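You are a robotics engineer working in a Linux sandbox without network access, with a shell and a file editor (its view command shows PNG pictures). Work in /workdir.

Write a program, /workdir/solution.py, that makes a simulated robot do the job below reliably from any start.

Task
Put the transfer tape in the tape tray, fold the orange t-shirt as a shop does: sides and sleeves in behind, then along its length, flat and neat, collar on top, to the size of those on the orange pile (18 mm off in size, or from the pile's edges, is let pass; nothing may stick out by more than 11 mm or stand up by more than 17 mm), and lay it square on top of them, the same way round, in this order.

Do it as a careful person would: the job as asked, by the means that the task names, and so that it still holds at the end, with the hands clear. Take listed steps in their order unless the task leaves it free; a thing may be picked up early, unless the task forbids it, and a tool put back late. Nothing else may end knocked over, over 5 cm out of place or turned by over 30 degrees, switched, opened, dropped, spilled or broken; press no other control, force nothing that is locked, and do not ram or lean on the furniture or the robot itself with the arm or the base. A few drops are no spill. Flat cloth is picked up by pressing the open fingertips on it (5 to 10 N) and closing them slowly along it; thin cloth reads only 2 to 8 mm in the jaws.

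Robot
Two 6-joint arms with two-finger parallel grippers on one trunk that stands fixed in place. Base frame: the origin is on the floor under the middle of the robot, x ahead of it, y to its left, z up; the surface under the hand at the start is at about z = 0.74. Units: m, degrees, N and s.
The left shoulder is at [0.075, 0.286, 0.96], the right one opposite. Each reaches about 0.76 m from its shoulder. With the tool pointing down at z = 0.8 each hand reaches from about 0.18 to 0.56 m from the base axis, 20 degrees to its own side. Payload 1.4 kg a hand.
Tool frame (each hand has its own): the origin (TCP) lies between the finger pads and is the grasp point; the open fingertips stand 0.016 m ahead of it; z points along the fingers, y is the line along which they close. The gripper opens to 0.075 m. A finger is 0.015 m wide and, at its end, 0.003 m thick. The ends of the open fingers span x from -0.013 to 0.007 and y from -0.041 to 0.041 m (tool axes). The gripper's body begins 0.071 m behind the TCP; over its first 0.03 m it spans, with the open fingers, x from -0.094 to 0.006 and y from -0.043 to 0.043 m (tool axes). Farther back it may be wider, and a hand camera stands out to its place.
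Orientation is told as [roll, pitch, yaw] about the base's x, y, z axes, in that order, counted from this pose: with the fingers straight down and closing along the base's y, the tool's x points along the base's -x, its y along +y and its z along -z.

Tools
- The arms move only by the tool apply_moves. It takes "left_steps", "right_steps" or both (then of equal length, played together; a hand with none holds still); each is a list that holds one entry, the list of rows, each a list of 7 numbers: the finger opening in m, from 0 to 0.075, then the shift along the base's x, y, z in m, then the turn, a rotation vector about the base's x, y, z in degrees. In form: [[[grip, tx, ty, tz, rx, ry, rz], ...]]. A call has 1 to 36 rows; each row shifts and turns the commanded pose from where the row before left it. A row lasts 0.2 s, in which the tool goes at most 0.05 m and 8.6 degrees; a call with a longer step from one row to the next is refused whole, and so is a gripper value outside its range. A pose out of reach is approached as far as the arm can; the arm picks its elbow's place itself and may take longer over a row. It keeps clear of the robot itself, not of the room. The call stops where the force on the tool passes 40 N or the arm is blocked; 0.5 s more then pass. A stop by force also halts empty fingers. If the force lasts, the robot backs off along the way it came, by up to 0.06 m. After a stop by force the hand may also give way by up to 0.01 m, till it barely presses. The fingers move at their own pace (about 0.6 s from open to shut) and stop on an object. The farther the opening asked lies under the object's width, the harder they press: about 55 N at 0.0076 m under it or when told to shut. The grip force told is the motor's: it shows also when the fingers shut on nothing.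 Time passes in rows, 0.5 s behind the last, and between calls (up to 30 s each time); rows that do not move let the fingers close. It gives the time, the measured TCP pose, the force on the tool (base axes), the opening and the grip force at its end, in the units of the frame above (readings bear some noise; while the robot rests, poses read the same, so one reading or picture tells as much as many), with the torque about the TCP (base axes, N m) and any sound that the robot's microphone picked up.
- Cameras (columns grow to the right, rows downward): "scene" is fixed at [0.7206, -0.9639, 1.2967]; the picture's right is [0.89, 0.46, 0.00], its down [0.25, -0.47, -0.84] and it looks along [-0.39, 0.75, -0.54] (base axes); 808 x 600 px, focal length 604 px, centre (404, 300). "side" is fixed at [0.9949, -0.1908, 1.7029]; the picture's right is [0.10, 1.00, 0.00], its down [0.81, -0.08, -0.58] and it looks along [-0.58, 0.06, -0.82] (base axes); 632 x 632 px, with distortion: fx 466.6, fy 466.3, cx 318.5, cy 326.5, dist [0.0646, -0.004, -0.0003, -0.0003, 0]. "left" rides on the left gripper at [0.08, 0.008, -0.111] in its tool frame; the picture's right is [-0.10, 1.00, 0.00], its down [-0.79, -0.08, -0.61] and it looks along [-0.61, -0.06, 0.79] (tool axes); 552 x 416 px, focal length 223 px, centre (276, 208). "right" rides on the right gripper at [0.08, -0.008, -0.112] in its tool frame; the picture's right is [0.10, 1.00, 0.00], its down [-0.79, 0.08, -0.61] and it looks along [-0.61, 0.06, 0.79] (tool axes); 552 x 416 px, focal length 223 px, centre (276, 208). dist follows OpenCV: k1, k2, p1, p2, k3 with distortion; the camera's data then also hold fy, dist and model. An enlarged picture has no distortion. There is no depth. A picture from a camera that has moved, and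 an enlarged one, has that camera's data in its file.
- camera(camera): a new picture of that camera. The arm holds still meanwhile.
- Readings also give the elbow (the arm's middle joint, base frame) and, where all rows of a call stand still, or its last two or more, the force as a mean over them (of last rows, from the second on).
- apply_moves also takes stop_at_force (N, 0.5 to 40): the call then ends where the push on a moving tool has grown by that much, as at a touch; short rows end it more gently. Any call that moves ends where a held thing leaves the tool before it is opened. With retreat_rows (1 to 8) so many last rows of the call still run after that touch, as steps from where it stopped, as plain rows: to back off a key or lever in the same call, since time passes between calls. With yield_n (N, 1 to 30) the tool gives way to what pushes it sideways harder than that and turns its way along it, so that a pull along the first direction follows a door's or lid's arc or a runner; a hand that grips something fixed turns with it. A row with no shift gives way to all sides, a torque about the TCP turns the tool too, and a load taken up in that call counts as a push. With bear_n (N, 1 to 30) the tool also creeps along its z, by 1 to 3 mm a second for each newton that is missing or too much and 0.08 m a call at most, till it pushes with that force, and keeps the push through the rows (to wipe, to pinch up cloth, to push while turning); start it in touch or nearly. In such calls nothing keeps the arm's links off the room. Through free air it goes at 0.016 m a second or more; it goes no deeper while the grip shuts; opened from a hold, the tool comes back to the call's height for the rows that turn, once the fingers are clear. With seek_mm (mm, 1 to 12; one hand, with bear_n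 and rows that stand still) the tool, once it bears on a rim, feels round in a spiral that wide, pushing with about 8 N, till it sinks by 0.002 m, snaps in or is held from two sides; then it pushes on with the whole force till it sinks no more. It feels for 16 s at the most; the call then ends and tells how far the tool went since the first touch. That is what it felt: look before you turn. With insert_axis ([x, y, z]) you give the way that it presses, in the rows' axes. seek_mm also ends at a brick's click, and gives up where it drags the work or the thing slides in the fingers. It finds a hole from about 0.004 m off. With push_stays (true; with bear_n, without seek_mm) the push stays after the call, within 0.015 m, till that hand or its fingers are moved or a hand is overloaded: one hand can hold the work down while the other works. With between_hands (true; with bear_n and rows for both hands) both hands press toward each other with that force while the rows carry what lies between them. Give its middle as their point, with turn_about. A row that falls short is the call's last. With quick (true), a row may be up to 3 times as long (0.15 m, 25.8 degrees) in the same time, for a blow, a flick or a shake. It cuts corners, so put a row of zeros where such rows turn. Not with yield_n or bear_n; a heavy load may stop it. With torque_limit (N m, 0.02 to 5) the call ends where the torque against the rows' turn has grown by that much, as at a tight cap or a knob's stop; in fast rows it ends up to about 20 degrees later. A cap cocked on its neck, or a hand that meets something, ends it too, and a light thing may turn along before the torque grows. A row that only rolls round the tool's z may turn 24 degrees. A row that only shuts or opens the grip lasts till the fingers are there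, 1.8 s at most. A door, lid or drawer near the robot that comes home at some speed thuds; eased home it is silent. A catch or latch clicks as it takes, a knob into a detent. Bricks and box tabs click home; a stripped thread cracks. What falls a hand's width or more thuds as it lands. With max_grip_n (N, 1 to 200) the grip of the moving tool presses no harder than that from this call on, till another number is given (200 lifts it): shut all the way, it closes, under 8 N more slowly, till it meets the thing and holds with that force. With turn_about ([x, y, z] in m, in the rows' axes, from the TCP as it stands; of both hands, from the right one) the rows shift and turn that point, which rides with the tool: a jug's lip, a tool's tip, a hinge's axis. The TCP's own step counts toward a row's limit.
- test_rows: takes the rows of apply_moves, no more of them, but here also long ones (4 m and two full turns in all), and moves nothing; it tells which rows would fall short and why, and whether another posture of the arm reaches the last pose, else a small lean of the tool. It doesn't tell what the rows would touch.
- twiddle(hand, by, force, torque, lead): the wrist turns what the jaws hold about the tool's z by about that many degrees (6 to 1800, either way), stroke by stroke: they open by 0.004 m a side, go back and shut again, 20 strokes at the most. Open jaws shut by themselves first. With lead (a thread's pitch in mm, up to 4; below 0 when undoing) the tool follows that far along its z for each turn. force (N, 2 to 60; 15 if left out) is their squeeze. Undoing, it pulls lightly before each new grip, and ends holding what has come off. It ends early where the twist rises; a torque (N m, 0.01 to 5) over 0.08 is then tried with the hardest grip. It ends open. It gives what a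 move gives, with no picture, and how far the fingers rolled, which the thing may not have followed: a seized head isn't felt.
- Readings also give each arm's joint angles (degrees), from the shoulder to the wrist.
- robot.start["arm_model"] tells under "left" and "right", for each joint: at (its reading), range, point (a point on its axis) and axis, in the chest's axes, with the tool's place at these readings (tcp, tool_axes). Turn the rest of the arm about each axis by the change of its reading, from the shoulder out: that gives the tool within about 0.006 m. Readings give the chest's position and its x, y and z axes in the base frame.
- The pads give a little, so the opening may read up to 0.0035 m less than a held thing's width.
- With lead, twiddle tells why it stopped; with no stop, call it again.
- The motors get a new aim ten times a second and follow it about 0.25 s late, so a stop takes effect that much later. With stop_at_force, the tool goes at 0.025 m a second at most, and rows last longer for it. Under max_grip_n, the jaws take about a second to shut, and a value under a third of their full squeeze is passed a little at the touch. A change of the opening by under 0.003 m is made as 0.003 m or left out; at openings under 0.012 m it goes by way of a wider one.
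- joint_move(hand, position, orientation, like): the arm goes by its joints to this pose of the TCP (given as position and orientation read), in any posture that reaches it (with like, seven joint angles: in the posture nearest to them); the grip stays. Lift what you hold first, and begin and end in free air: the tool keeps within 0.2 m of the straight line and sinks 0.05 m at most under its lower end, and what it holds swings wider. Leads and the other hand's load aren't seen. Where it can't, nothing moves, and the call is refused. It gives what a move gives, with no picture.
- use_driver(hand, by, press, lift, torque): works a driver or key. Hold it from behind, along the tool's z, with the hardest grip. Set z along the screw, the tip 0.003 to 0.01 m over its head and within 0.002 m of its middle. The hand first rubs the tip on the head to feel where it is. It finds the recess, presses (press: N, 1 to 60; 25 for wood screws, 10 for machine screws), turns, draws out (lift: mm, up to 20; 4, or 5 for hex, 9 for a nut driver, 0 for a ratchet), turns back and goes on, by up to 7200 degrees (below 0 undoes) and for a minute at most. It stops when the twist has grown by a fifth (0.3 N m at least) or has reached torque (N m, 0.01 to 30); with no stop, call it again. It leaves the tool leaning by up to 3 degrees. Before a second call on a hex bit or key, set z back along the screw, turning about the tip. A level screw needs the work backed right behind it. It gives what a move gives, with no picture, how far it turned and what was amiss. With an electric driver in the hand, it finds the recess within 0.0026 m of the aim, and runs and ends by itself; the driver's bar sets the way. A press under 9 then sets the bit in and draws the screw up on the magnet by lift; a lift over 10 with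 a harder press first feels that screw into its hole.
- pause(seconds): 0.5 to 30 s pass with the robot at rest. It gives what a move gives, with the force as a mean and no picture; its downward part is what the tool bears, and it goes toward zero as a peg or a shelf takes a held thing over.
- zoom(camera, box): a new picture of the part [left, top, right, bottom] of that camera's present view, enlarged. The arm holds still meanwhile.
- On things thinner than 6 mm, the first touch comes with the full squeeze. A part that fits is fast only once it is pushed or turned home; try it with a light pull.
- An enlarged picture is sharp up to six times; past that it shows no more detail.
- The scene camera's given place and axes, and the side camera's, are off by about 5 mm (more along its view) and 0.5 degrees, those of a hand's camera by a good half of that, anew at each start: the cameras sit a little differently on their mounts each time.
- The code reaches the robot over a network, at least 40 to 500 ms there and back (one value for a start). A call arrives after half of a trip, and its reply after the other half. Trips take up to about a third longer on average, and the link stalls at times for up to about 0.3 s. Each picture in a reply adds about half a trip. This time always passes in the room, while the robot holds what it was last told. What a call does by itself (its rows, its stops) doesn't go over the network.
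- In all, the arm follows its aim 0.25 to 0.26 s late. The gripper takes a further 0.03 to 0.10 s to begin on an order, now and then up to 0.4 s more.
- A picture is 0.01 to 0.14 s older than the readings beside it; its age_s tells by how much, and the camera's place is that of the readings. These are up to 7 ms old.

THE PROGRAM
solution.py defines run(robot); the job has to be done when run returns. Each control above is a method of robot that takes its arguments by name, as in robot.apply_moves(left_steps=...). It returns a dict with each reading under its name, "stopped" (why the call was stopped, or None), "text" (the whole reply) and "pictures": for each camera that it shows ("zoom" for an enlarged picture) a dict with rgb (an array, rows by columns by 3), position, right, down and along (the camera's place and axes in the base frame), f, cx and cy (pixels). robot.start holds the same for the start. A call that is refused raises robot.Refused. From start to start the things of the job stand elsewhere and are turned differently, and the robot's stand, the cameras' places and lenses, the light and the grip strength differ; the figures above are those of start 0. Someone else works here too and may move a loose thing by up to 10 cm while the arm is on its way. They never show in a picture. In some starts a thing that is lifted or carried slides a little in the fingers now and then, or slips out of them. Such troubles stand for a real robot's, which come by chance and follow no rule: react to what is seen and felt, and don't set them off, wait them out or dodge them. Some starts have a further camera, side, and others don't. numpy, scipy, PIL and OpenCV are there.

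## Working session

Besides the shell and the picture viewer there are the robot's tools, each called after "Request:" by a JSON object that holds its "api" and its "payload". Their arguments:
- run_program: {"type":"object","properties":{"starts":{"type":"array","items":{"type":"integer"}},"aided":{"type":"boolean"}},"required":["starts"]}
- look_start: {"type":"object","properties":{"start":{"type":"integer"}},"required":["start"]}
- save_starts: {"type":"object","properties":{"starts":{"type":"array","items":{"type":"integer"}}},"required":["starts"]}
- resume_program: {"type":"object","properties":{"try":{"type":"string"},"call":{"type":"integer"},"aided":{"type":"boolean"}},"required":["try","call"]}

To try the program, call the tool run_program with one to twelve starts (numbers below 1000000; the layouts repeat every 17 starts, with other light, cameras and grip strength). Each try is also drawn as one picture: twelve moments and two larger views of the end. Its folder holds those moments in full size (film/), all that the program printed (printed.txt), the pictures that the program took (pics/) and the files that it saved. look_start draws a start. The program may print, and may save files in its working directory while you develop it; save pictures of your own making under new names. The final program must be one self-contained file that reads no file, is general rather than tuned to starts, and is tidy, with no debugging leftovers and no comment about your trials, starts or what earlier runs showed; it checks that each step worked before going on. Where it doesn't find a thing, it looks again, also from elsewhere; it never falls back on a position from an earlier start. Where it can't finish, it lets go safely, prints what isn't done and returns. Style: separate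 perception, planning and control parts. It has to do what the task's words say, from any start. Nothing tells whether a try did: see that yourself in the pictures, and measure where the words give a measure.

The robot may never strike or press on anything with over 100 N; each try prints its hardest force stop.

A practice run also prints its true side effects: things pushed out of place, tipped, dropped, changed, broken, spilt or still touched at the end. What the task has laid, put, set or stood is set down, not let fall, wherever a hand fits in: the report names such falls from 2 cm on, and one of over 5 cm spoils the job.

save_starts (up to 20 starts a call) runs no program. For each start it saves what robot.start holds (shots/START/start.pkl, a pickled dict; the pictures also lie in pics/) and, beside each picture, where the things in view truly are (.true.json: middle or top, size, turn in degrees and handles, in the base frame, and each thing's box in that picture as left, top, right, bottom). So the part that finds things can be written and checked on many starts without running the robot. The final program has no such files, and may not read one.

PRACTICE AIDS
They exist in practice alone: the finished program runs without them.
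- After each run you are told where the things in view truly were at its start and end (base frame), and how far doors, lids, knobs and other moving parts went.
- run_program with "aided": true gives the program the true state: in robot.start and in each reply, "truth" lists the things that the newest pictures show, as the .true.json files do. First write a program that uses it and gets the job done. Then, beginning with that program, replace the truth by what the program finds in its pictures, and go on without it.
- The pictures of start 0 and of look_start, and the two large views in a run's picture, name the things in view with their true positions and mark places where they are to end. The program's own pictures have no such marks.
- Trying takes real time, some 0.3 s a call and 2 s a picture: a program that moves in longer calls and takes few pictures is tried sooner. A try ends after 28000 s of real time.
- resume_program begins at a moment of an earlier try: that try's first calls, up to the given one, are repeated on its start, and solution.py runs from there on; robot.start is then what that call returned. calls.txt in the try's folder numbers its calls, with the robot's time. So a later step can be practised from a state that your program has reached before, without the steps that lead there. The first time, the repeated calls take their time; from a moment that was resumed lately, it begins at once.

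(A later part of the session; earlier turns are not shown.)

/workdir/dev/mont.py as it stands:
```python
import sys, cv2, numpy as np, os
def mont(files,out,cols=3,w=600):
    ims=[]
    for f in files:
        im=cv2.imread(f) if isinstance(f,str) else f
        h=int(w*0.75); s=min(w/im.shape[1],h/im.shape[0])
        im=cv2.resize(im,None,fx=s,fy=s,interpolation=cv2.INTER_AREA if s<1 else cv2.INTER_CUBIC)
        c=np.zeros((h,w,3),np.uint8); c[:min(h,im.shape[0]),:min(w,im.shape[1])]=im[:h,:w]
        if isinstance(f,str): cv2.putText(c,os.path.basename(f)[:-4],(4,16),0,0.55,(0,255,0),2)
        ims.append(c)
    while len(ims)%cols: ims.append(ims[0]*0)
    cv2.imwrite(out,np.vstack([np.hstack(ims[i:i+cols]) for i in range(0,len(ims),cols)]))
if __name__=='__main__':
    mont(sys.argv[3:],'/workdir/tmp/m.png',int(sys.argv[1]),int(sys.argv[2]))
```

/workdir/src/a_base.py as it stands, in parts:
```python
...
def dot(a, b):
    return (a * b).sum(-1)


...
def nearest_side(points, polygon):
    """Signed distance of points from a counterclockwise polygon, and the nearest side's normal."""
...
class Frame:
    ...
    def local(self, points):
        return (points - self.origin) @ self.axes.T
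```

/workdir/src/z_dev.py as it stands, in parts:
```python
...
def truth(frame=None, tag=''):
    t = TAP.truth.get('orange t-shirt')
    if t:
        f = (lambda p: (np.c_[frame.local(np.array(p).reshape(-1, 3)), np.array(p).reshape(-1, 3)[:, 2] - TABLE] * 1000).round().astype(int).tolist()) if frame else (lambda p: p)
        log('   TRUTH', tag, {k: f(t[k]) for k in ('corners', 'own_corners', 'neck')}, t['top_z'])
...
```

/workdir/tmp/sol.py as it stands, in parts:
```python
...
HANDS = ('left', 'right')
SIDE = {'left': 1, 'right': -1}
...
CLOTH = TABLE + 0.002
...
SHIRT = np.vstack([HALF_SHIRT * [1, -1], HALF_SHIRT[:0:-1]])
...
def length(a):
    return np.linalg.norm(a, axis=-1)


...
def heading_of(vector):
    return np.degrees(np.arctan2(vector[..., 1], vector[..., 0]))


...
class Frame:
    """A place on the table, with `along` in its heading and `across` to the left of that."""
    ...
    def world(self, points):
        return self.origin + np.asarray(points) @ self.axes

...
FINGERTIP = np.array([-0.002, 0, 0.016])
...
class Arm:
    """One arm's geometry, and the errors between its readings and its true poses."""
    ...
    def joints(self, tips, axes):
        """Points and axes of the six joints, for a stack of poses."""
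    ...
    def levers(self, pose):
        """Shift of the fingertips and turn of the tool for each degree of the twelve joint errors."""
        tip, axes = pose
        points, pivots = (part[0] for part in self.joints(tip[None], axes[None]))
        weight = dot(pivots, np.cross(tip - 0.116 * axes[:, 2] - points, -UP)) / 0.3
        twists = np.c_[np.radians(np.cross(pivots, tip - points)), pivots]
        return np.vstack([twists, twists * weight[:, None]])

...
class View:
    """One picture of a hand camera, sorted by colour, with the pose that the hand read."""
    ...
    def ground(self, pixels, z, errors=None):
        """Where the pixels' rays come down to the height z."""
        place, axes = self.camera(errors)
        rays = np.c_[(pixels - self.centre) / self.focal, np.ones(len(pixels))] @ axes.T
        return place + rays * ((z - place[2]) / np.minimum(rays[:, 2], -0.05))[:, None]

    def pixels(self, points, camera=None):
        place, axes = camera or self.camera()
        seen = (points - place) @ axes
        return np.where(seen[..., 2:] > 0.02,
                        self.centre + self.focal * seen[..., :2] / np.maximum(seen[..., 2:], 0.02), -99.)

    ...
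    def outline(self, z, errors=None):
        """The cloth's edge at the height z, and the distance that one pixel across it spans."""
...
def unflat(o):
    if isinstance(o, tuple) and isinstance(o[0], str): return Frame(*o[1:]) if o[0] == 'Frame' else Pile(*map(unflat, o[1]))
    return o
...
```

```bash
cd /workdir; for d in runs/022_*; do echo $d; grep -v "^==" $d/log.txt | cut -c1-420; done; tail -3 runs/022_start102/calls.txt; grep CHECK runs/022_start102/log.txt
```

```text
runs/022_start102
coarse [ 0.1831 -0.1003  0.742 ] 4.0 0.8507764
shirt [ 0.2011 -0.1044  0.742 ] 3.0754458854802946 0.9474472483096893 [[-0.4, -1.7, 1.1, -3.7, -0.3, -0.3, 0.0, 0.8, 0.2, 0.2, 0.2, 0.3, -1.5, -2.0, -0.1, 0.0, -0.1, -0.1], [-0.8, -0.7, -0.1, -1.6, -0.2, 0.2, 0.0, 0.3, 1.4, 1.6, 0.7, 0.2, 0.9, -1.5, -1.3, 0.1, -0.0, -0.0]]
   TRUTH  {'corners': [[481, -177, 2], [477, 188, 3], [90, 276, 3], [95, -273, 3]], 'own_corners': [[481, -177, 2], [477, 188, 3], [90, 276, 3], [95, -273, 3]], 'neck': [[-5, 1, 2]]} 0.748
tape [ 0.6003 -0.5449  0.74  ] [0.602, -0.542, 0.75]
tray (array([0.508, 0.296, 0.742]), 90.0) {'name': 'tape tray', 'centre': [0.5, 0.3, 0.754], 'size': [0.13, 0.11, 0.028], 'yaw': -90.0, 'tilt': 0, 'foot_top_z': [0.74, 0.768]}
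runs/022_start104
coarse [ 0.1711 -0.0917  0.742 ] -4.0 0.75402325
shirt [ 0.1767 -0.1098  0.742 ] -5.73439143065986 1.0701456295224236 [[-3.2, -0.6, -0.2, -3.4, -0.8, 0.4, 0.0, 0.6, 0.3, 0.5, -0.4, 0.1, 0.5, -1.3, -4.4, -0.4, -0.1, 0.0], [-3.6, -0.5, 0.1, 3.0, -2.5, -4.2, 0.0, 0.2, 1.8, 2.4, 2.3, 0.2, -0.3, -0.2, 1.9, 0.6, -0.2, -0.2]]
   TRUTH  {'corners': [[481, 215, 3], [90, 285, 3], [120, -262, 3], [501, -150, 2]], 'own_corners': [[501, -150, 2], [481, 215, 3], [90, 285, 3], [120, -262, 3]], 'neck': [[8, 7, 2]]} 0.748
tape [ 0.5018 -0.5083  0.74  ] [0.535, -0.488, 0.75]
tray (array([0.5131, 0.2774, 0.742 ]), 87.5104476434136) {'name': 'tape tray', 'centre': [0.5, 0.3, 0.754], 'size': [0.13, 0.11, 0.028], 'yaw': -90.0, 'tilt': 0, 'foot_top_z': [0.74, 0.768]}
runs/022_start106
coarse [ 0.1791 -0.0603  0.742 ] 4.0 0.7315234
shirt [ 0.1917 -0.0407  0.742 ] 3.7108971666056916 1.0506531397914094 [[2.2, -0.6, 0.5, 2.3, -0.8, 0.6, 0.0, 0.5, 0.5, 0.9, 0.5, 0.4, 3.1, 0.4, -2.0, 0.1, -0.2, -0.2], [2.8, -1.3, 0.1, -3.1, 0.8, 0.7, 0.0, 0.6, 0.5, 2.3, 0.5, 0.3, -1.0, -1.4, -5.6, -0.7, -0.4, -0.1]]
   TRUTH  {'corners': [[474, -209, 2], [490, 154, 3], [109, 263, 3], [84, -284, 3]], 'own_corners': [[474, -209, 2], [490, 154, 3], [109, 263, 3], [84, -284, 3]], 'neck': [[-1, -6, 2]]} 0.748
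tape [ 0.5151 -0.2665  0.74  ] [0.505, -0.285, 0.75]
tray (array([0.5307, 0.3709, 0.742 ]), 92.48953735842747) {'name': 'tape tray', 'centre': [0.55, 0.35, 0.754], 'size': [0.13, 0.11, 0.028], 'yaw': -90.0, 'tilt': 0, 'foot_top_z': [0.74, 0.768]}
runs/022_start107
coarse [0.2151 0.0923 0.742 ] -4.0 0.8726542
shirt [0.2141 0.0844 0.742 ] -3.5989954466231504 1.0138777226944145 [[-1.1, -0.2, -0.4, -1.1, -0.4, 0.2, 0.0, 0.1, 1.0, 1.4, 0.0, 0.3, -1.3, 3.4, -0.0, 0.3, 0.0, 0.1], [-1.1, 0.2, -0.4, 0.6, 0.0, -1.1, 0.0, 0.0, 1.0, 0.8, 0.0, 0.3, 2.7, -0.2, 1.4, -0.4, 0.1, 0.2]]
   TRUTH  {'corners': [[481, 193, 3], [93, 279, 3], [101, -270, 3], [487, -171, 2]], 'own_corners': [[487, -171, 2], [481, 193, 3], [93, 279, 3], [101, -270, 3]], 'neck': [[0, 4, 2]]} 0.748
tape [ 0.6293 -0.3415  0.74  ] [0.646, -0.336, 0.75]
tray (array([0.506, 0.444, 0.742]), 90.0) {'name': 'tape tray', 'centre': [0.5, 0.45, 0.754], 'size': [0.13, 0.11, 0.028], 'yaw': -90.0, 'tilt': 0, 'foot_top_z': [0.74, 0.768]}
runs/022_start108
coarse [ 0.1871 -0.1243  0.742 ] 4.0 0.8591936
shirt [ 0.1812 -0.1319  0.742 ] 2.895341090139129 1.04040032212142 [[-0.6, -0.0, -0.4, -0.9, 0.3, 0.7, 0.0, -0.0, 1.4, -0.0, -0.6, 0.2, 1.5, 0.3, 0.9, -0.1, -0.3, -0.2], [-0.8, -1.1, 0.9, 0.7, 0.9, 3.2, 0.0, 0.6, 0.9, 1.9, 1.6, 0.2, 1.3, -1.0, 5.5, -0.1, -0.1, 0.2]]
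   TRUTH  {'corners': [[495, -173, 2], [487, 192, 3], [99, 276, 2], [110, -272, 3]], 'own_corners': [[495, -173, 2], [487, 192, 3], [99, 276, 2], [110, -272, 3]], 'neck': [[7, 1, 2]]} 0.748
tape [ 0.6516 -0.4663  0.74  ] [0.664, -0.461, 0.75]
tray (array([0.55 , 0.292, 0.742]), 90.0) {'name': 'tape tray', 'centre': [0.55, 0.3, 0.754], 'size': [0.13, 0.11, 0.028], 'yaw': -90.0, 'tilt': 0, 'foot_top_z': [0.74, 0.768]}
runs/022_start110
coarse [0.2431 0.0757 0.742 ] 4.0 0.7926906
shirt [0.2484 0.0678 0.742 ] 1.4060253630709356 0.9738321244299204 [[-0.9, -0.9, 0.7, -1.2, -0.8, -3.5, 0.0, 0.3, 0.5, 1.8, 0.1, 0.1, -2.1, 0.7, -1.0, 0.1, 0.2, -0.2], [-0.4, -0.3, 0.3, 0.6, 1.3, 0.2, 0.0, 0.1, 0.5, 1.5, 0.3, 0.4, -3.6, -0.5, 2.3, 0.1, 0.0, -0.0]]
   TRUTH  {'corners': [[488, -174, 2], [484, 191, 3], [97, 280, 3], [102, -269, 3]], 'own_corners': [[488, -174, 2], [484, 191, 3], [97, 280, 3], [102, -269, 3]], 'neck': [[3, 4, 2]]} 0.748
tape [ 0.5211 -0.3564  0.74  ] [0.535, -0.358, 0.75]
tray (array([0.552, 0.496, 0.742]), 90.0) {'name': 'tape tray', 'centre': [0.55, 0.5, 0.754], 'size': [0.13, 0.11, 0.028], 'yaw': -90.0, 'tilt': 0, 'foot_top_z': [0.74, 0.768]}
runs/022_start111
coarse [0.2145 0.108  0.742 ] 0.0 0.8713314
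shirt [0.18  0.102 0.742] 5.316943700477441 1.1025884971649114 [[1.7, -1.1, 1.0, 2.4, 1.0, 0.7, 0.0, 0.4, 1.1, 1.4, 0.7, 0.2, -1.8, 2.0, -2.2, 0.3, 0.2, -0.1], [1.2, 0.3, -0.0, -0.2, -0.9, -4.2, 0.0, -0.1, 0.5, 1.2, 0.5, 0.4, -0.7, -2.5, 2.3, -0.3, 0.5, 0.0]]
   TRUTH  {'corners': [[492, -199, 2], [502, 165, 3], [118, 268, 3], [103, -280, 3]], 'own_corners': [[492, -199, 2], [502, 165, 3], [118, 268, 3], [103, -280, 3]], 'neck': [[13, -3, 2]]} 0.748
tape [ 0.5421 -0.215   0.74  ] [0.56, -0.242, 0.75]
tray (array([0.476, 0.49 , 0.742]), 0.0) {'name': 'tape tray', 'centre': [0.5, 0.5, 0.754], 'size': [0.13, 0.11, 0.028], 'yaw': -90.0, 'tilt': 0, 'foot_top_z': [0.74, 0.768]}
runs/022_start112
coarse [0.1968 0.0125 0.742 ] -8.0 0.70063317
shirt [0.1733 0.0214 0.742 ] -10.240670484785625 1.3652341421201424 [[-4.0, -1.6, 0.8, -1.3, -1.9, -0.5, 0.0, 0.4, 1.6, 1.3, 1.6, 0.2, -1.2, -0.4, 3.1, 0.2, 0.0, 0.3], [-3.7, -1.1, 0.2, 6.6, -2.6, -5.0, 0.0, 1.6, 2.4, 1.6, 0.5, -0.0, -1.5, 0.4, 2.2, 0.3, 0.4, 0.2]]
   TRUTH  {'corners': [[490, 222, 3], [99, 290, 3], [134, -258, 3], [513, -141, 2]], 'own_corners': [[513, -141, 2], [490, 222, 3], [99, 290, 3], [134, -258, 3]], 'neck': [[19, 10, 2]]} 0.748
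tape [ 0.4901 -0.4431  0.74  ] [0.537, -0.424, 0.75]
tray (array([0.5028, 0.3729, 0.742 ]), 85.91437385846358) {'name': 'tape tray', 'centre': [0.5, 0.4, 0.754], 'size': [0.13, 0.11, 0.028], 'yaw': -90.0, 'tilt': 0, 'foot_top_z': [0.74, 0.768]}
runs/022_start113
coarse [0.1808 0.0835 0.742 ] 8.0 0.7896512
shirt [0.2068 0.0939 0.742 ] 6.955628798146393 1.0382414851446777 [[1.3, -1.0, -0.1, -1.7, 0.7, 1.2, 0.0, 0.5, 1.0, 1.0, 0.5, 0.2, 2.0, 0.8, 2.8, 0.1, 0.0, -0.2], [0.5, -0.9, -0.2, -3.0, -0.3, 2.9, 0.0, 0.4, 0.6, 1.4, 0.2, 0.3, 2.0, -3.5, 1.1, -0.4, -0.2, -0.3]]
   TRUTH  {'corners': [[473, -193, 2], [479, 172, 3], [94, 270, 3], [85, -278, 3]], 'own_corners': [[473, -193, 2], [479, 172, 3], [94, 270, 3], [85, -278, 3]], 'neck': [[-8, -3, 2]]} 0.748
tape [ 0.5483 -0.2832  0.74  ] [0.533, -0.294, 0.75]
tray (array([0.5012, 0.5111, 0.742 ]), 92.29061672881512) {'name': 'tape tray', 'centre': [0.5, 0.5, 0.754], 'size': [0.13, 0.11, 0.028], 'yaw': -90.0, 'tilt': 0, 'foot_top_z': [0.74, 0.768]}
runs/022_start114
coarse [ 0.2471 -0.0317  0.742 ] -4.0 0.8028047
shirt [ 0.2378 -0.0376  0.742 ] 1.3577900978038153 1.0933832929624674 [[2.1, 1.1, -1.1, 3.5, -0.3, 0.2, 0.0, -0.3, 1.5, 1.0, -0.2, 0.2, -3.8, 0.3, -2.4, -0.1, 0.4, 0.2], [2.5, -1.0, 0.3, -2.5, 0.8, -1.4, 0.0, 0.2, 1.3, 2.1, 1.0, 0.4, -1.4, -0.8, 0.1, 0.1, 0.1, -0.3]]
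   TRUTH  {'corners': [[480, -208, 2], [494, 156, 3], [112, 263, 3], [90, -285, 3]], 'own_corners': [[480, -208, 2], [494, 156, 3], [112, 263, 3], [90, -285, 3]], 'neck': [[4, -6, 2]]} 0.748
tape [ 0.6636 -0.3609  0.74  ] [0.655, -0.387, 0.75]
tray (array([0.5302, 0.3697, 0.742 ]), 92.29060387078317) {'name': 'tape tray', 'centre': [0.55, 0.35, 0.754], 'size': [0.13, 0.11, 0.028], 'yaw': -90.0, 'tilt': 0, 'foot_top_z': [0.74, 0.768]}
runs/022_start115
coarse [ 0.1991 -0.0523  0.742 ] 4.0 0.7855214
shirt [ 0.1983 -0.0489  0.742 ] 5.672839479887941 0.9613537157218731 [[2.4, -0.9, 0.1, 4.7, -0.6, -1.9, 0.0, 0.8, 1.0, 0.3, -0.9, 0.2, -0.5, 1.3, -6.8, 0.1, -0.2, -0.1], [2.4, -1.2, 0.8, -2.3, 0.6, 0.3, 0.0, 0.3, 1.4, 1.7, 1.1, 0.3, 0.7, -0.6, 4.5, 0.1, -0.0, -0.0]]
   TRUTH  {'corners': [[483, -209, 2], [499, 155, 3], [116, 264, 3], [93, -285, 3]], 'own_corners': [[483, -209, 2], [499, 155, 3], [116, 264, 3], [93, -285, 3]], 'neck': [[7, -6, 2]]} 0.748
tape [ 0.5939 -0.2866  0.74  ] [0.59, -0.311, 0.75]
tray (array([0.524, 0.37 , 0.742]), 90.0) {'name': 'tape tray', 'centre': [0.55, 0.35, 0.754], 'size': [0.13, 0.11, 0.028], 'yaw': -90.0, 'tilt': 0, 'foot_top_z': [0.74, 0.768]}
runs/022_start116
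coarse [0.1871 0.0757 0.742 ] 4.0 0.8155255
shirt [0.1919 0.0764 0.742 ] 3.2796787666070215 0.949728856502309 [[0.5, -1.5, 0.6, -1.8, 1.5, -0.4, 0.0, 0.5, 0.7, 1.8, -0.2, 0.2, 0.5, 0.5, -1.0, -0.1, 0.3, 0.1], [-0.4, -0.3, -0.4, -1.0, 0.1, -1.0, 0.0, 0.3, 0.7, 0.8, 0.4, 0.3, 0.4, -3.3, -2.2, -0.2, -0.0, -0.1]]
   TRUTH  {'corners': [[480, -180, 2], [480, 184, 3], [94, 277, 3], [94, -272, 3]], 'own_corners': [[480, -180, 2], [480, 184, 3], [94, 277, 3], [94, -272, 3]], 'neck': [[-4, 3, 2]]} 0.748
tape [ 0.6682 -0.2524  0.74  ] [0.665, -0.256, 0.75]
tray (array([0.502, 0.5  , 0.742]), 90.0) {'name': 'tape tray', 'centre': [0.5, 0.5, 0.754], 'size': [0.13, 0.11, 0.028], 'yaw': -90.0, 'tilt': 0, 'foot_top_z': [0.74, 0.768]}
36 45.0 s camera
37 48.7 s apply_moves
38 48.8 s camera
== CHECKPOINT survey call 27 t=30 rt=33
== CHECKPOINT end call 38 t=49 rt=49
```

```bash
cd /workdir; cat > src/off.py <<'E'
import sys, glob; sys.path.insert(0,'/workdir/tmp'); sys.path.insert(0,'/workdir/dev')
from sol import *
import sol
sol.log=print
from mont import mont
def load(run, state=None):
    seen=pickle.load(open(f'/workdir/runs/{run}/seen.pkl','rb'))
    arms={h:Arm(np.array([0.06,0.3*SIDE[h],0.96])) for h in HANDS}; views=[]
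    for call,h,pic,reading,gap,tr in seen:
        pic['rgb']=cv2.imdecode(pic['rgb'],1); v=View(pic,arms[h],reading,gap); v.rgb=pic['rgb']; v.hand=h; v.call=call; v.truth=tr; views.append(v)
    if state:
        st=pickle.load(open(state if '/' in state else f'/workdir/runs/{run}/state_{state}.pkl','rb'))
        for h in HANDS: arms[h].errors=st['errors'][h]
    return arms,views
def true_shirt(t):
    c=np.array(t['own_corners']); n=np.array(t['neck']); hem=c[np.argsort(-length(c-n))[:2]].mean(0)
    return Frame(n,heading_of(hem-n))
def overlay(v,polys=(),z=CLOTH,edges=True):
    im=v.rgb[:,:,::-1].copy()
    if edges:
        for p in v.edge: cv2.circle(im,tuple(int(x) for x in p),1,(255,0,0),-1)
    for P in polys:
        P=np.vstack([np.linspace(a,b,20) for a,b in zip(P,np.roll(P,-1,0))]); px=v.pixels(P)
        for a,b in zip(px,px[1:]):
            if a[0]!=-99 and b[0]!=-99: cv2.line(im,tuple(int(x*4-2) for x in a),tuple(int(x*4-2) for x in b),(0,255,0),1,cv2.LINE_AA,2)
    return im
E
cat > tmp/a.py <<'E'
import sys; sys.path.insert(0,'/workdir/src')
from off import *
arms,views=load('022_start112','survey')
st=pickle.load(open('/workdir/runs/022_start112/state_survey.pkl','rb')); fr=unflat(st['state']['shirt'])
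vs=sorted(views[:18],key=lambda v:v.hand)
mont([overlay(v,[fr.world(SHIRT)]) for v in vs],'/workdir/tmp/m.png',5,390)
for v in vs: print(v.hand, (v.reading[1].T@(v.given_place-v.reading[0])+FINGERTIP)*1000, Rotation.from_matrix(v.reading[1].T@v.given_axes).as_rotvec(degrees=True))
E
python3 tmp/a.py
```

```text
left [  80.3468    6.9465 -110.306 ] [-28.4244 -31.3467  91.735 ]
left [  79.7797    6.5526 -110.1666] [-28.4336 -31.449   91.7698]
left [  78.983     7.8883 -110.1517] [-28.3962 -31.3221  91.6449]
left [  79.9797    6.6006 -109.8543] [-28.4806 -31.4534  91.7057]
left [  79.9877    7.2834 -110.0736] [-28.4951 -31.4202  91.6967]
left [  78.9839    8.0892 -110.2347] [-28.4879 -31.327   91.778 ]
left [  79.8824    7.0446 -109.8464] [-28.4683 -31.2659  91.7213]
left [  80.4241    7.5379 -110.0109] [-28.3249 -31.353   91.6988]
left [  80.1198    7.6634 -110.1921] [-28.3163 -31.4414  91.6665]
right [  80.6957   -8.1616 -113.9496] [-30.5746 -27.7569  81.04  ]
right [  80.1186   -7.7363 -113.7039] [-30.6143 -27.6878  81.0099]
right [  81.2653   -6.8713 -114.7388] [-31.0878 -27.5285  80.926 ]
right [  80.3438   -7.253  -113.5841] [-30.5026 -27.6286  81.0272]
right [  77.0029   -8.8091 -113.3759] [-30.8044 -28.6246  80.5838]
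right [  79.9472   -6.9916 -113.7448] [-30.5724 -27.6649  81.0817]
right [  81.6401   -7.6925 -113.4112] [-30.5146 -27.7338  81.0784]
right [  80.7755   -8.5735 -113.1811] [-30.5651 -27.7477  81.1319]
right [  80.8427   -8.2919 -113.6162] [-30.5707 -27.7749  81.0514]
```

View /workdir/tmp/m.png

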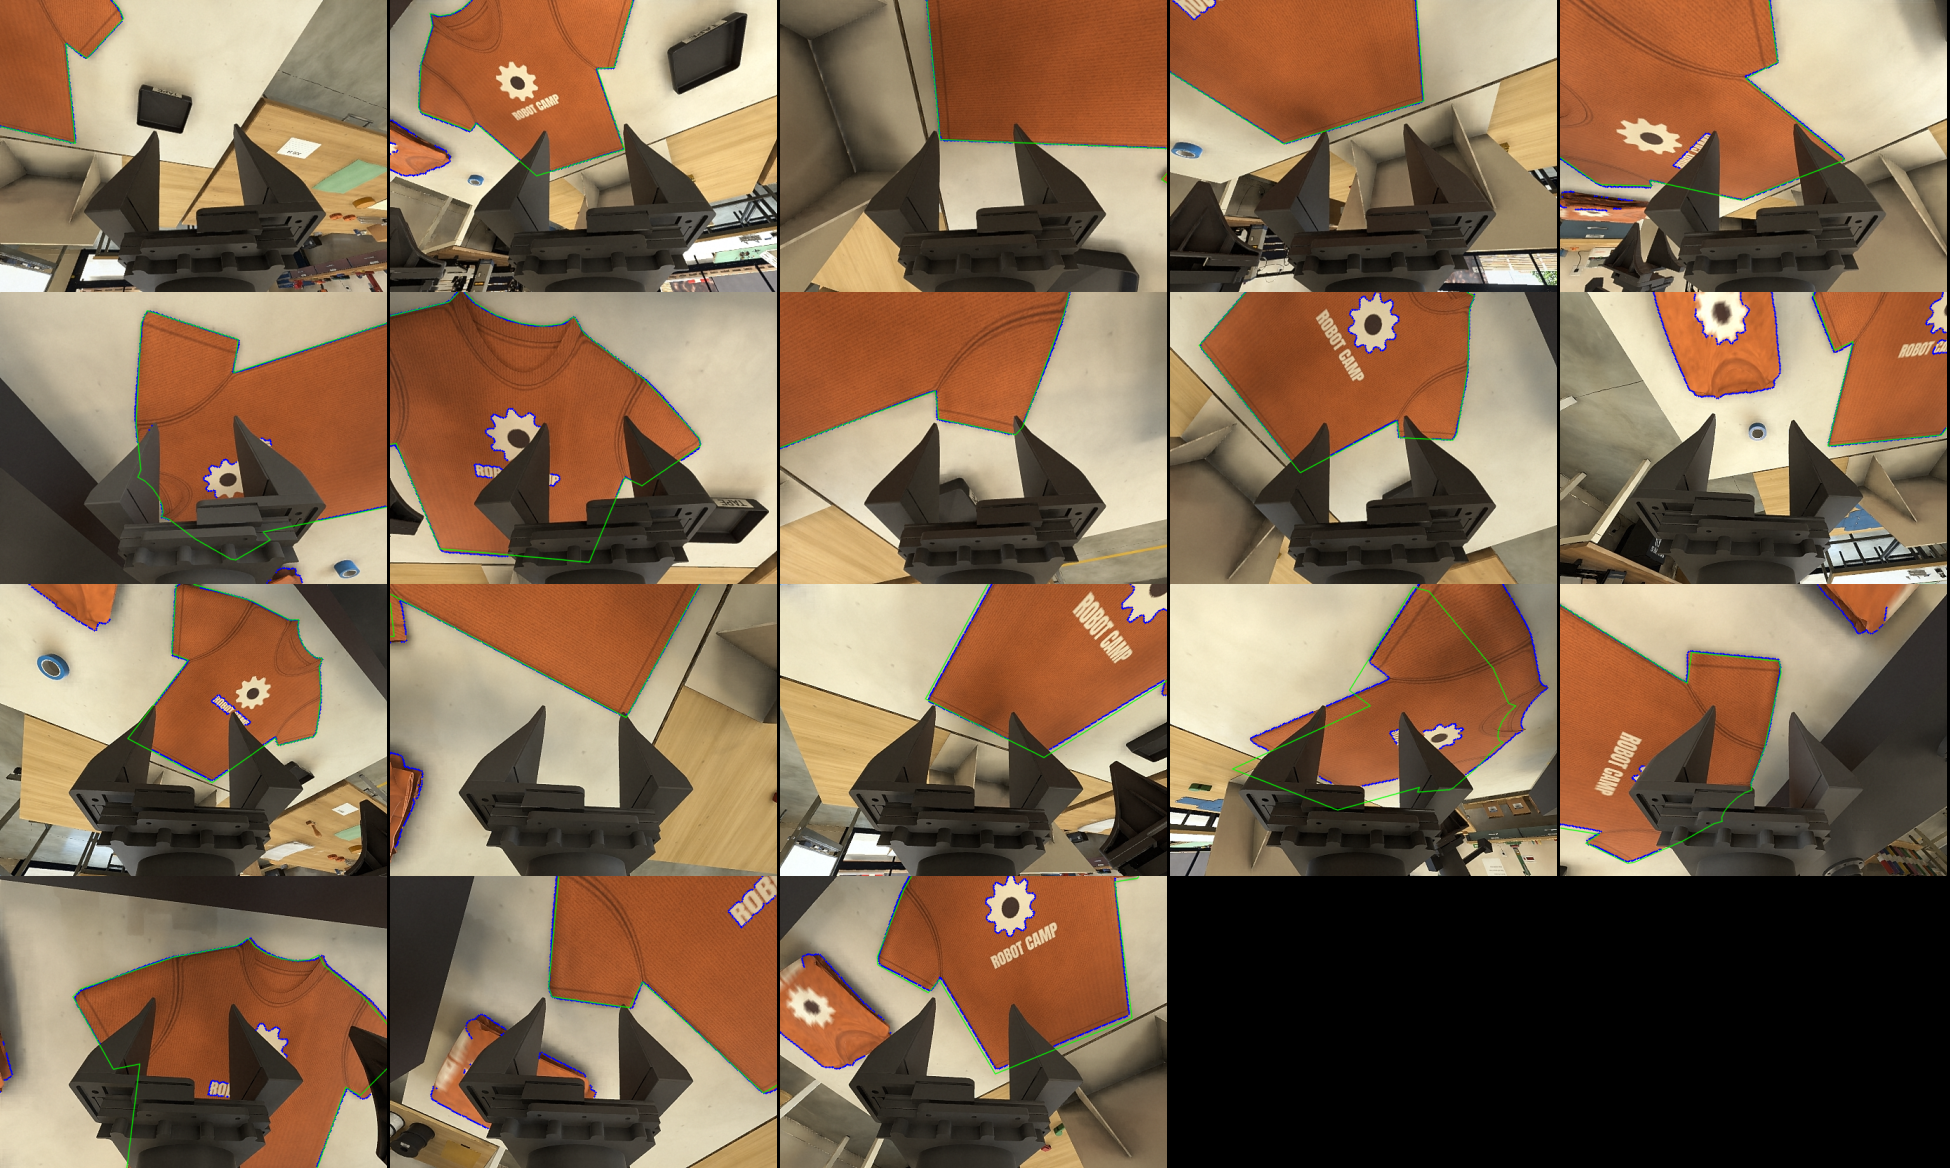

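```bash
cd /workdir; cat > tmp/a.py <<'E'
import sys; sys.path.insert(0,'/workdir/src')
from off import *
np.set_printoptions(precision=1)
for run in sys.argv[1:]:
  arms,views=load(run)
  fr=true_shirt(views[3].truth['orange t-shirt'])
  for hand in HANDS:
    print(run,hand)
    for v in [v for v in views[:18] if v.hand==hand]:
        x=np.zeros(6)
        for reach in (0.08,0.06,0.04,0.025,0.015,0.01,0.007,0.007):
            e=lambda x: np.r_[x,np.zeros(12)]
            o,sp=v.outline(CLOTH,e(x)); L=fr.local(o.points); d,n=nearest_side(L,SHIRT)
            g=(abs(d)<reach)&(dot(n@fr.axes,o.normals)>0.85)&(sp<0.006); off=dot(L,n)[g]-d[g]
            f=lambda x:np.r_[(dot(fr.local(v.ground(v.edge[g],CLOTH,e(x))),n[g])-off)/sp[g],x/2]
            r=least_squares(f,x,loss='soft_l1'); x=r.x
        tw=x@v.levers[:6]; pts,ax=v.arm.joints(v.reading[0][None],v.reading[1][None]); w=v.levers[6:,3:]; w=dot(w,ax[0])
        print('  n',g.sum(),'rms %.1f'%np.sqrt(np.mean(r.fun**2)),'dq',x,'pitch %.1f'%x[1:4].sum(),'tip',tw[:3]*1000,'w',w*10,'moved',(v.reading[1].T@(v.given_place-v.reading[0])+FINGERTIP)*1000)
E
python3 tmp/a.py 022_start112 022_start104 022_start115
```

```text
022_start112 left
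  n 175 rms 0.3 dq [-0.5  0.2  1.3 -1.7 -1.7 -0.1] pitch -0.3 tip [ 2.1  3.6 -6.4] w [ 0.   9.5  7.4 -0.8  0.  -0. ] moved [  80.3    6.9 -110.3]
  n 330 rms 0.6 dq [-1.3 -0.5  1.7 -1.8 -2.6 -1.1] pitch -0.6 tip [ 1.5 -0.2 -4.5] w [ 0.   9.6  7.4 -0.8 -0.   0. ] moved [  79.8    6.6 -110.2]
  n 241 rms 0.1 dq [-0.5  0.3  0.  -0.3 -1.5  0.2] pitch 0.0 tip [-0.1 -0.9 -5.9] w [ 0.  17.2  9.4  1.1 -2.1  0.4] moved [  79.     7.9 -110.2]
  n 246 rms 0.1 dq [-0.6  0.1  0.4 -0.6 -2.2 -0.3] pitch 0.0 tip [ 0.9  0.4 -3.1] w [ 0.  15.5  8.7  0.3 -0.   0. ] moved [  80.     6.6 -109.9]
  n 239 rms 0.6 dq [-1.4  0.1  0.7 -1.3 -2.8 -0.7] pitch -0.5 tip [ 0.4 -1.2 -3.5] w [ 0.  10.9  7.3  0.   0.3  0. ] moved [  80.     7.3 -110.1]
  n 347 rms 0.6 dq [-0.7 -0.7  2.4 -3.  -2.1 -0.7] pitch -1.4 tip [ 1.3  2.5 -3.3] w [ 0.   9.4  6.6 -0.7  1.7 -0. ] moved [  79.     8.1 -110.2]
  n 384 rms 0.9 dq [-0.7  0.8  0.1 -1.6 -2.2 -0.2] pitch -0.7 tip [ 4.5  1.  -8. ] w [ 0.   9.5  5.5 -1.7 -1.2 -0. ] moved [  79.9    7.  -109.8]
  n 275 rms 0.6 dq [-0.2  1.7 -0.3 -1.3 -1.7  0.3] pitch 0.1 tip [  3.    4.3 -10.1] w [ 0.   9.8  6.3 -0.7 -1.7 -0. ] moved [  80.4    7.5 -110. ]
  n 292 rms 0.6 dq [-0.2 -0.4  2.2 -2.3 -2.   0.3] pitch -0.6 tip [  0.4   4.3 -10.4] w [ 0.  12.1  7.8 -0.7 -2.   0.2] moved [  80.1    7.7 -110.2]
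022_start112 right
  n 208 rms 0.4 dq [ 1.8  5.5 -2.8  5.1 -2.8 -2.8] pitch 7.8 tip [ -1.6  18.7 -16. ] w [ 0.   9.4  7.5 -0.8 -0.   0. ] moved [  80.7   -8.2 -113.9]
  n 335 rms 0.7 dq [-3.1  6.9 -5.9  7.  -2.8 -7.7] pitch 7.9 tip [  1.9 -14.9 -10.6] w [ 0.   9.6  7.4 -0.9  0.  -0. ] moved [  80.1   -7.7 -113.7]
  n 275 rms 0.3 dq [ 0.3  0.6  0.5  3.4 -1.6 -4.5] pitch 4.4 tip [-20.4   7.7  -5.9] w [ 0.  16.   8.4  0.1  2.1 -0.3] moved [  81.3   -6.9 -114.7]
  n 224 rms 0.7 dq [ -2.5   8.6 -10.9  10.1  -4.1  -6.8] pitch 7.7 tip [ -7.4 -16.3 -24.3] w [ 0.  15.   8.2 -0.1  0.  -0. ] moved [  80.3   -7.3 -113.6]
  n 325 rms 0.8 dq [ -2.    8.5 -12.3   7.2  -2.7  -6.9] pitch 3.4 tip [35.2  3.4  4.2] w [ 0.   8.6  6.7 -0.2 -0.3 -0. ] moved [  77.    -8.8 -113.4]
  n 344 rms 0.8 dq [-5.1  5.  -2.1  3.5 -1.4 -9.7] pitch 6.3 tip [  5.9 -21.6 -12.2] w [ 0.   7.6  6.3 -0.8 -1.6  0. ] moved [  79.9   -7.  -113.7]
  n 326 rms 0.8 dq [-3.   6.4 -8.4 10.  -0.6 -7.6] pitch 8.1 tip [  7.7 -15.4   4.5] w [ 0.   9.5  4.8 -2.2  1.3 -0.1] moved [  81.6   -7.7 -113.4]
  n 247 rms 0.7 dq [ 3.   7.2 -6.9  6.5  1.3 -1.4] pitch 6.8 tip [-2.2  8.4 -6. ] w [ 0.   7.9  5.9 -0.9  1.6  0. ] moved [  80.8   -8.6 -113.2]
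  n 324 rms 0.8 dq [-3.6  7.1 -7.4  8.3 -2.9 -8.3] pitch 8.0 tip [ -0.8 -19.1  -9.3] w [ 0.  12.1  7.8 -0.6  1.6 -0.1] moved [  80.8   -8.3 -113.6]
022_start104 left
  n 91 rms 0.3 dq [ 1.7 -1.6 -0.4 -1.  -0.6  2.9] pitch -3.0 tip [-0.7 14.3  9.8] w [ 0.   9.5  7.5 -0.8 -0.  -0. ] moved [  79.9    8.8 -110.1]
  n 387 rms 0.7 dq [-1.3 -3.2  2.9 -3.4 -1.1 -0.7] pitch -3.6 tip [ 0.1 -4.4  4. ] w [ 0.   9.6  7.4 -0.8 -0.   0. ] moved [  81.1    7.5 -110.1]
  n 254 rms 0.1 dq [-0.6 -0.1 -0.4 -0.5 -0.8 -0. ] pitch -1.0 tip [ 2.2 -4.2  1.9] w [ 0.  17.2  9.4  1.1 -2.1  0.3] moved [  78.9    8.5 -110.9]
  n 268 rms 0.5 dq [-0.6 -5.1  8.6 -6.6 -1.4 -0.4] pitch -3.0 tip [-2.6 -1.8  3.8] w [ 0.  16.3  9.1  0.7 -2.1  0.5] moved [  79.     8.8 -110.8]
  n 349 rms 0.7 dq [-0.9 -2.8  3.8 -4.6 -0.9 -0.4] pitch -3.7 tip [ 0.5 -3.9  3.5] w [ 0.  11.1  7.3 -0.   0.3  0. ] moved [  81.1    7.9 -110.4]
  n 312 rms 0.6 dq [-1.8 -2.3  2.2 -3.5 -0.8 -1.7] pitch -3.7 tip [ -2.4 -10.2   3.5] w [ 0.   9.7  6.6 -0.7  1.7 -0. ] moved [  80.3    6.8 -110.4]
  n 294 rms 0.8 dq [-2.3 -3.   4.3 -6.1 -1.3 -1.7] pitch -4.8 tip [ -5.1 -10.5  -4.2] w [ 0.  11.7  5.7 -1.9 -1.6 -0. ] moved [  79.7    8.6 -110.4]
  n 262 rms 0.7 dq [-2.1 -3.6  4.5 -5.3 -1.8 -1.8] pitch -4.4 tip [-2.2 -6.5 -0.6] w [ 0.  10.2  6.5 -0.7 -1.7  0. ] moved [  79.2    8.8 -110.4]
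  n 305 rms 0.7 dq [-0.2 -4.8  7.8 -7.  -0.4  0.1] pitch -4.0 tip [-1.4  0.2 -1.5] w [ 0.  13.3  7.9 -0.5 -2.   0.2] moved [  79.3    8.6 -110.4]
022_start104 right
  n 216 rms 0.3 dq [ 0.2  2.3 -1.   2.7 -2.1 -3.8] pitch 4.0 tip [-4.4  7.2 -7. ] w [ 0.   9.4  7.4 -0.8 -0.   0. ] moved [  79.    -7.6 -113.4]
  n 313 rms 0.6 dq [-1.2  2.6 -1.7  3.1 -1.6 -4.9] pitch 4.0 tip [-3.  -7.  -6.5] w [ 0.   9.6  7.4 -0.8  0.  -0. ] moved [  78.8   -7.7 -113.3]
  n 275 rms 0.3 dq [-0.4  0.6  0.5  1.1 -2.5 -4.6] pitch 2.3 tip [-10.8   5.   -3.8] w [ 0.  15.1  8.2  0.1  2.1 -0.3] moved [  80.6   -6.7 -113.2]
  n 232 rms 0.3 dq [-0.8  3.7 -5.2  6.  -1.8 -4.5] pitch 4.5 tip [-6.6 -5.  -5.3] w [ 0.  13.7  8.1 -0.3  0.  -0. ] moved [  79.    -7.8 -113.2]
  n 228 rms 0.7 dq [ 0.2  4.4 -2.8  2.6 -1.5 -4.1] pitch 4.1 tip [ -0.7   3.1 -10.1] w [ 0.   8.1  6.9  0.  -0.3 -0. ] moved [  78.2   -8.2 -113.2]
  n 345 rms 0.6 dq [-1.9  3.8 -2.1  1.5 -1.6 -5.3] pitch 3.2 tip [ 2.3 -3.1 -6.9] w [ 0.   6.6  6.1 -1.  -1.6 -0. ] moved [  79.7   -8.7 -113.4]
  n 314 rms 0.7 dq [-1.2  3.  -2.5  2.5 -1.1 -4.6] pitch 3.0 tip [ 0.4 -3.9 -0.3] w [ 0.   7.4  4.1 -2.5  0.8  0.1] moved [  79.7   -7.9 -113.6]
  n 265 rms 0.7 dq [ 0.4  3.5 -1.3  1.  -2.7 -3.5] pitch 3.2 tip [-1.9 10.6 -4.6] w [ 0.   7.   5.7 -0.9  1.6  0. ] moved [  80.5   -7.1 -113.3]
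  n 328 rms 0.8 dq [-1.3  1.9 -0.4  1.6 -2.  -5.2] pitch 3.1 tip [-5.3 -4.8 -5.3] w [ 0.   9.7  7.  -1.4  1.1 -0.2] moved [  79.7   -7.2 -113.6]
022_start115 left
  n 182 rms 0.4 dq [-1.8  1.7 -0.2  3.  -0.2 -4.1] pitch 4.4 tip [ -5.7 -15.6  -7.2] w [ 0.   9.5  7.4 -0.8  0.  -0. ] moved [  81.     8.8 -110.3]
  n 369 rms 0.7 dq [ 1.9  4.3 -6.2  7.5 -0.2  0. ] pitch 5.6 tip [-2.6 13.4  4.1] w [ 0.   9.7  7.4 -0.8  0.   0. ] moved [  81.5    8.1 -110.1]
  n 255 rms 0.1 dq [ 0.   1.1  0.6  0.2 -0.4 -1.4] pitch 1.9 tip [ -5.1   1.1 -13.4] w [ 0.  16.2  8.9  0.7 -2.1  0.5] moved [  79.6    9.2 -110.6]
  n 225 rms 0.4 dq [ 1.3  2.8 -5.3  8.   0.2 -0.7] pitch 5.5 tip [-10.5  15.   -2.9] w [ 0.  14.8  8.7  0.3 -0.   0. ] moved [  81.7    7.7 -110.3]
  n 312 rms 0.8 dq [ 2.1  2.9 -4.4  7.4  0.2  0.3] pitch 5.9 tip [-4.4 14.9 -1.7] w [ 0.  10.   7.1  0.   0.3  0. ] moved [  81.3    7.3 -110.4]
  n 361 rms 0.8 dq [ 3.5  0.7 -0.9  3.7 -1.4  1.5] pitch 3.5 tip [ 6.6 25.   3.4] w [ 0.   8.7  6.4 -0.8  1.6  0. ] moved [  79.9    6.9 -110.3]
  n 315 rms 0.7 dq [ 1.7  2.3 -5.1  8.  -1.4 -0. ] pitch 5.2 tip [ 4.5 13.7 10.4] w [ 0.  10.9  5.2 -2.2 -1.4  0.1] moved [  80.5    8.2 -110. ]
  n 251 rms 0.7 dq [-1.3  3.3 -5.6  7.  -2.6 -3.2] pitch 4.7 tip [0.3 0.4 2.5] w [ 0.   9.   6.2 -0.7 -1.7  0. ] moved [  80.1    9.  -110.1]
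  n 295 rms 0.6 dq [ 1.9  4.8 -7.3  8.3  0.2  0.3] pitch 5.8 tip [ 2.2 11.8  2.2] w [ 0.  12.3  7.8 -0.6 -2.   0.2] moved [  79.7    8.8 -110.1]
022_start115 right
  n 189 rms 0.3 dq [-0.5 -1.4  3.  -3.2  0.4 -0.1] pitch -1.6 tip [ 0.8 -4.7 -5.6] w [ 0.   9.5  7.4 -0.8 -0.  -0. ] moved [  79.9   -7.1 -113.5]
  n 312 rms 0.6 dq [ 1.3 -1.5  3.  -3.3  1.5  1.7] pitch -1.7 tip [ 0.6  4.7 -5.5] w [ 0.   9.6  7.4 -0.8  0.  -0. ] moved [  78.7   -7.3 -113.5]
  n 251 rms 0.1 dq [ 0.2  0.2 -0.  -0.3  1.1  0.2] pitch -0.1 tip [ 1.1 -0.6 -3.7] w [ 0.  16.5  8.9  0.7  2.1 -0.5] moved [  81.2   -6.9 -112.8]
  n 243 rms 0.2 dq [ 0.5 -1.2  2.6 -2.5  1.1  0.6] pitch -1.0 tip [ 0.2  1.5 -1.9] w [ 0.  14.7  8.7  0.3  0.  -0. ] moved [  78.9   -7.8 -113.7]
  n 208 rms 0.6 dq [ 1.2 -1.2  2.2 -2.6  1.8  1.2] pitch -1.6 tip [-1.3  2.5 -1.3] w [ 0.  10.2  7.2  0.1 -0.3 -0. ] moved [  78.5   -7.6 -113.5]
  n 321 rms 0.7 dq [ 0.8 -1.   3.1 -4.1  0.6  1.3] pitch -2.0 tip [-1.7  1.8 -6.9] w [ 0.   8.6  6.4 -0.8 -1.6 -0. ] moved [  79.8   -8.1 -113.6]
  n 332 rms 0.9 dq [ 1.4  0.5  1.1 -3.3  1.4  1.6] pitch -1.7 tip [  2.8   5.  -10.3] w [ 0.   8.7  5.  -2.1  0.7 -0.1] moved [  79.6   -7.5 -113.7]
  n 274 rms 0.7 dq [-0.3  0.2  2.  -3.6  0.8 -0.1] pitch -1.4 tip [ 1.2 -3.9 -9.9] w [ 0.   9.   6.1 -0.8  1.6  0. ] moved [  81.1   -7.3 -113.5]
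  n 284 rms 0.6 dq [ 0.3 -2.7  5.6 -4.9  1.3  0.4] pitch -2.0 tip [-0.8 -2.2 -9. ] w [ 0.  12.2  7.9 -0.5  1.7 -0. ] moved [  80.4   -7.1 -113.9]
```

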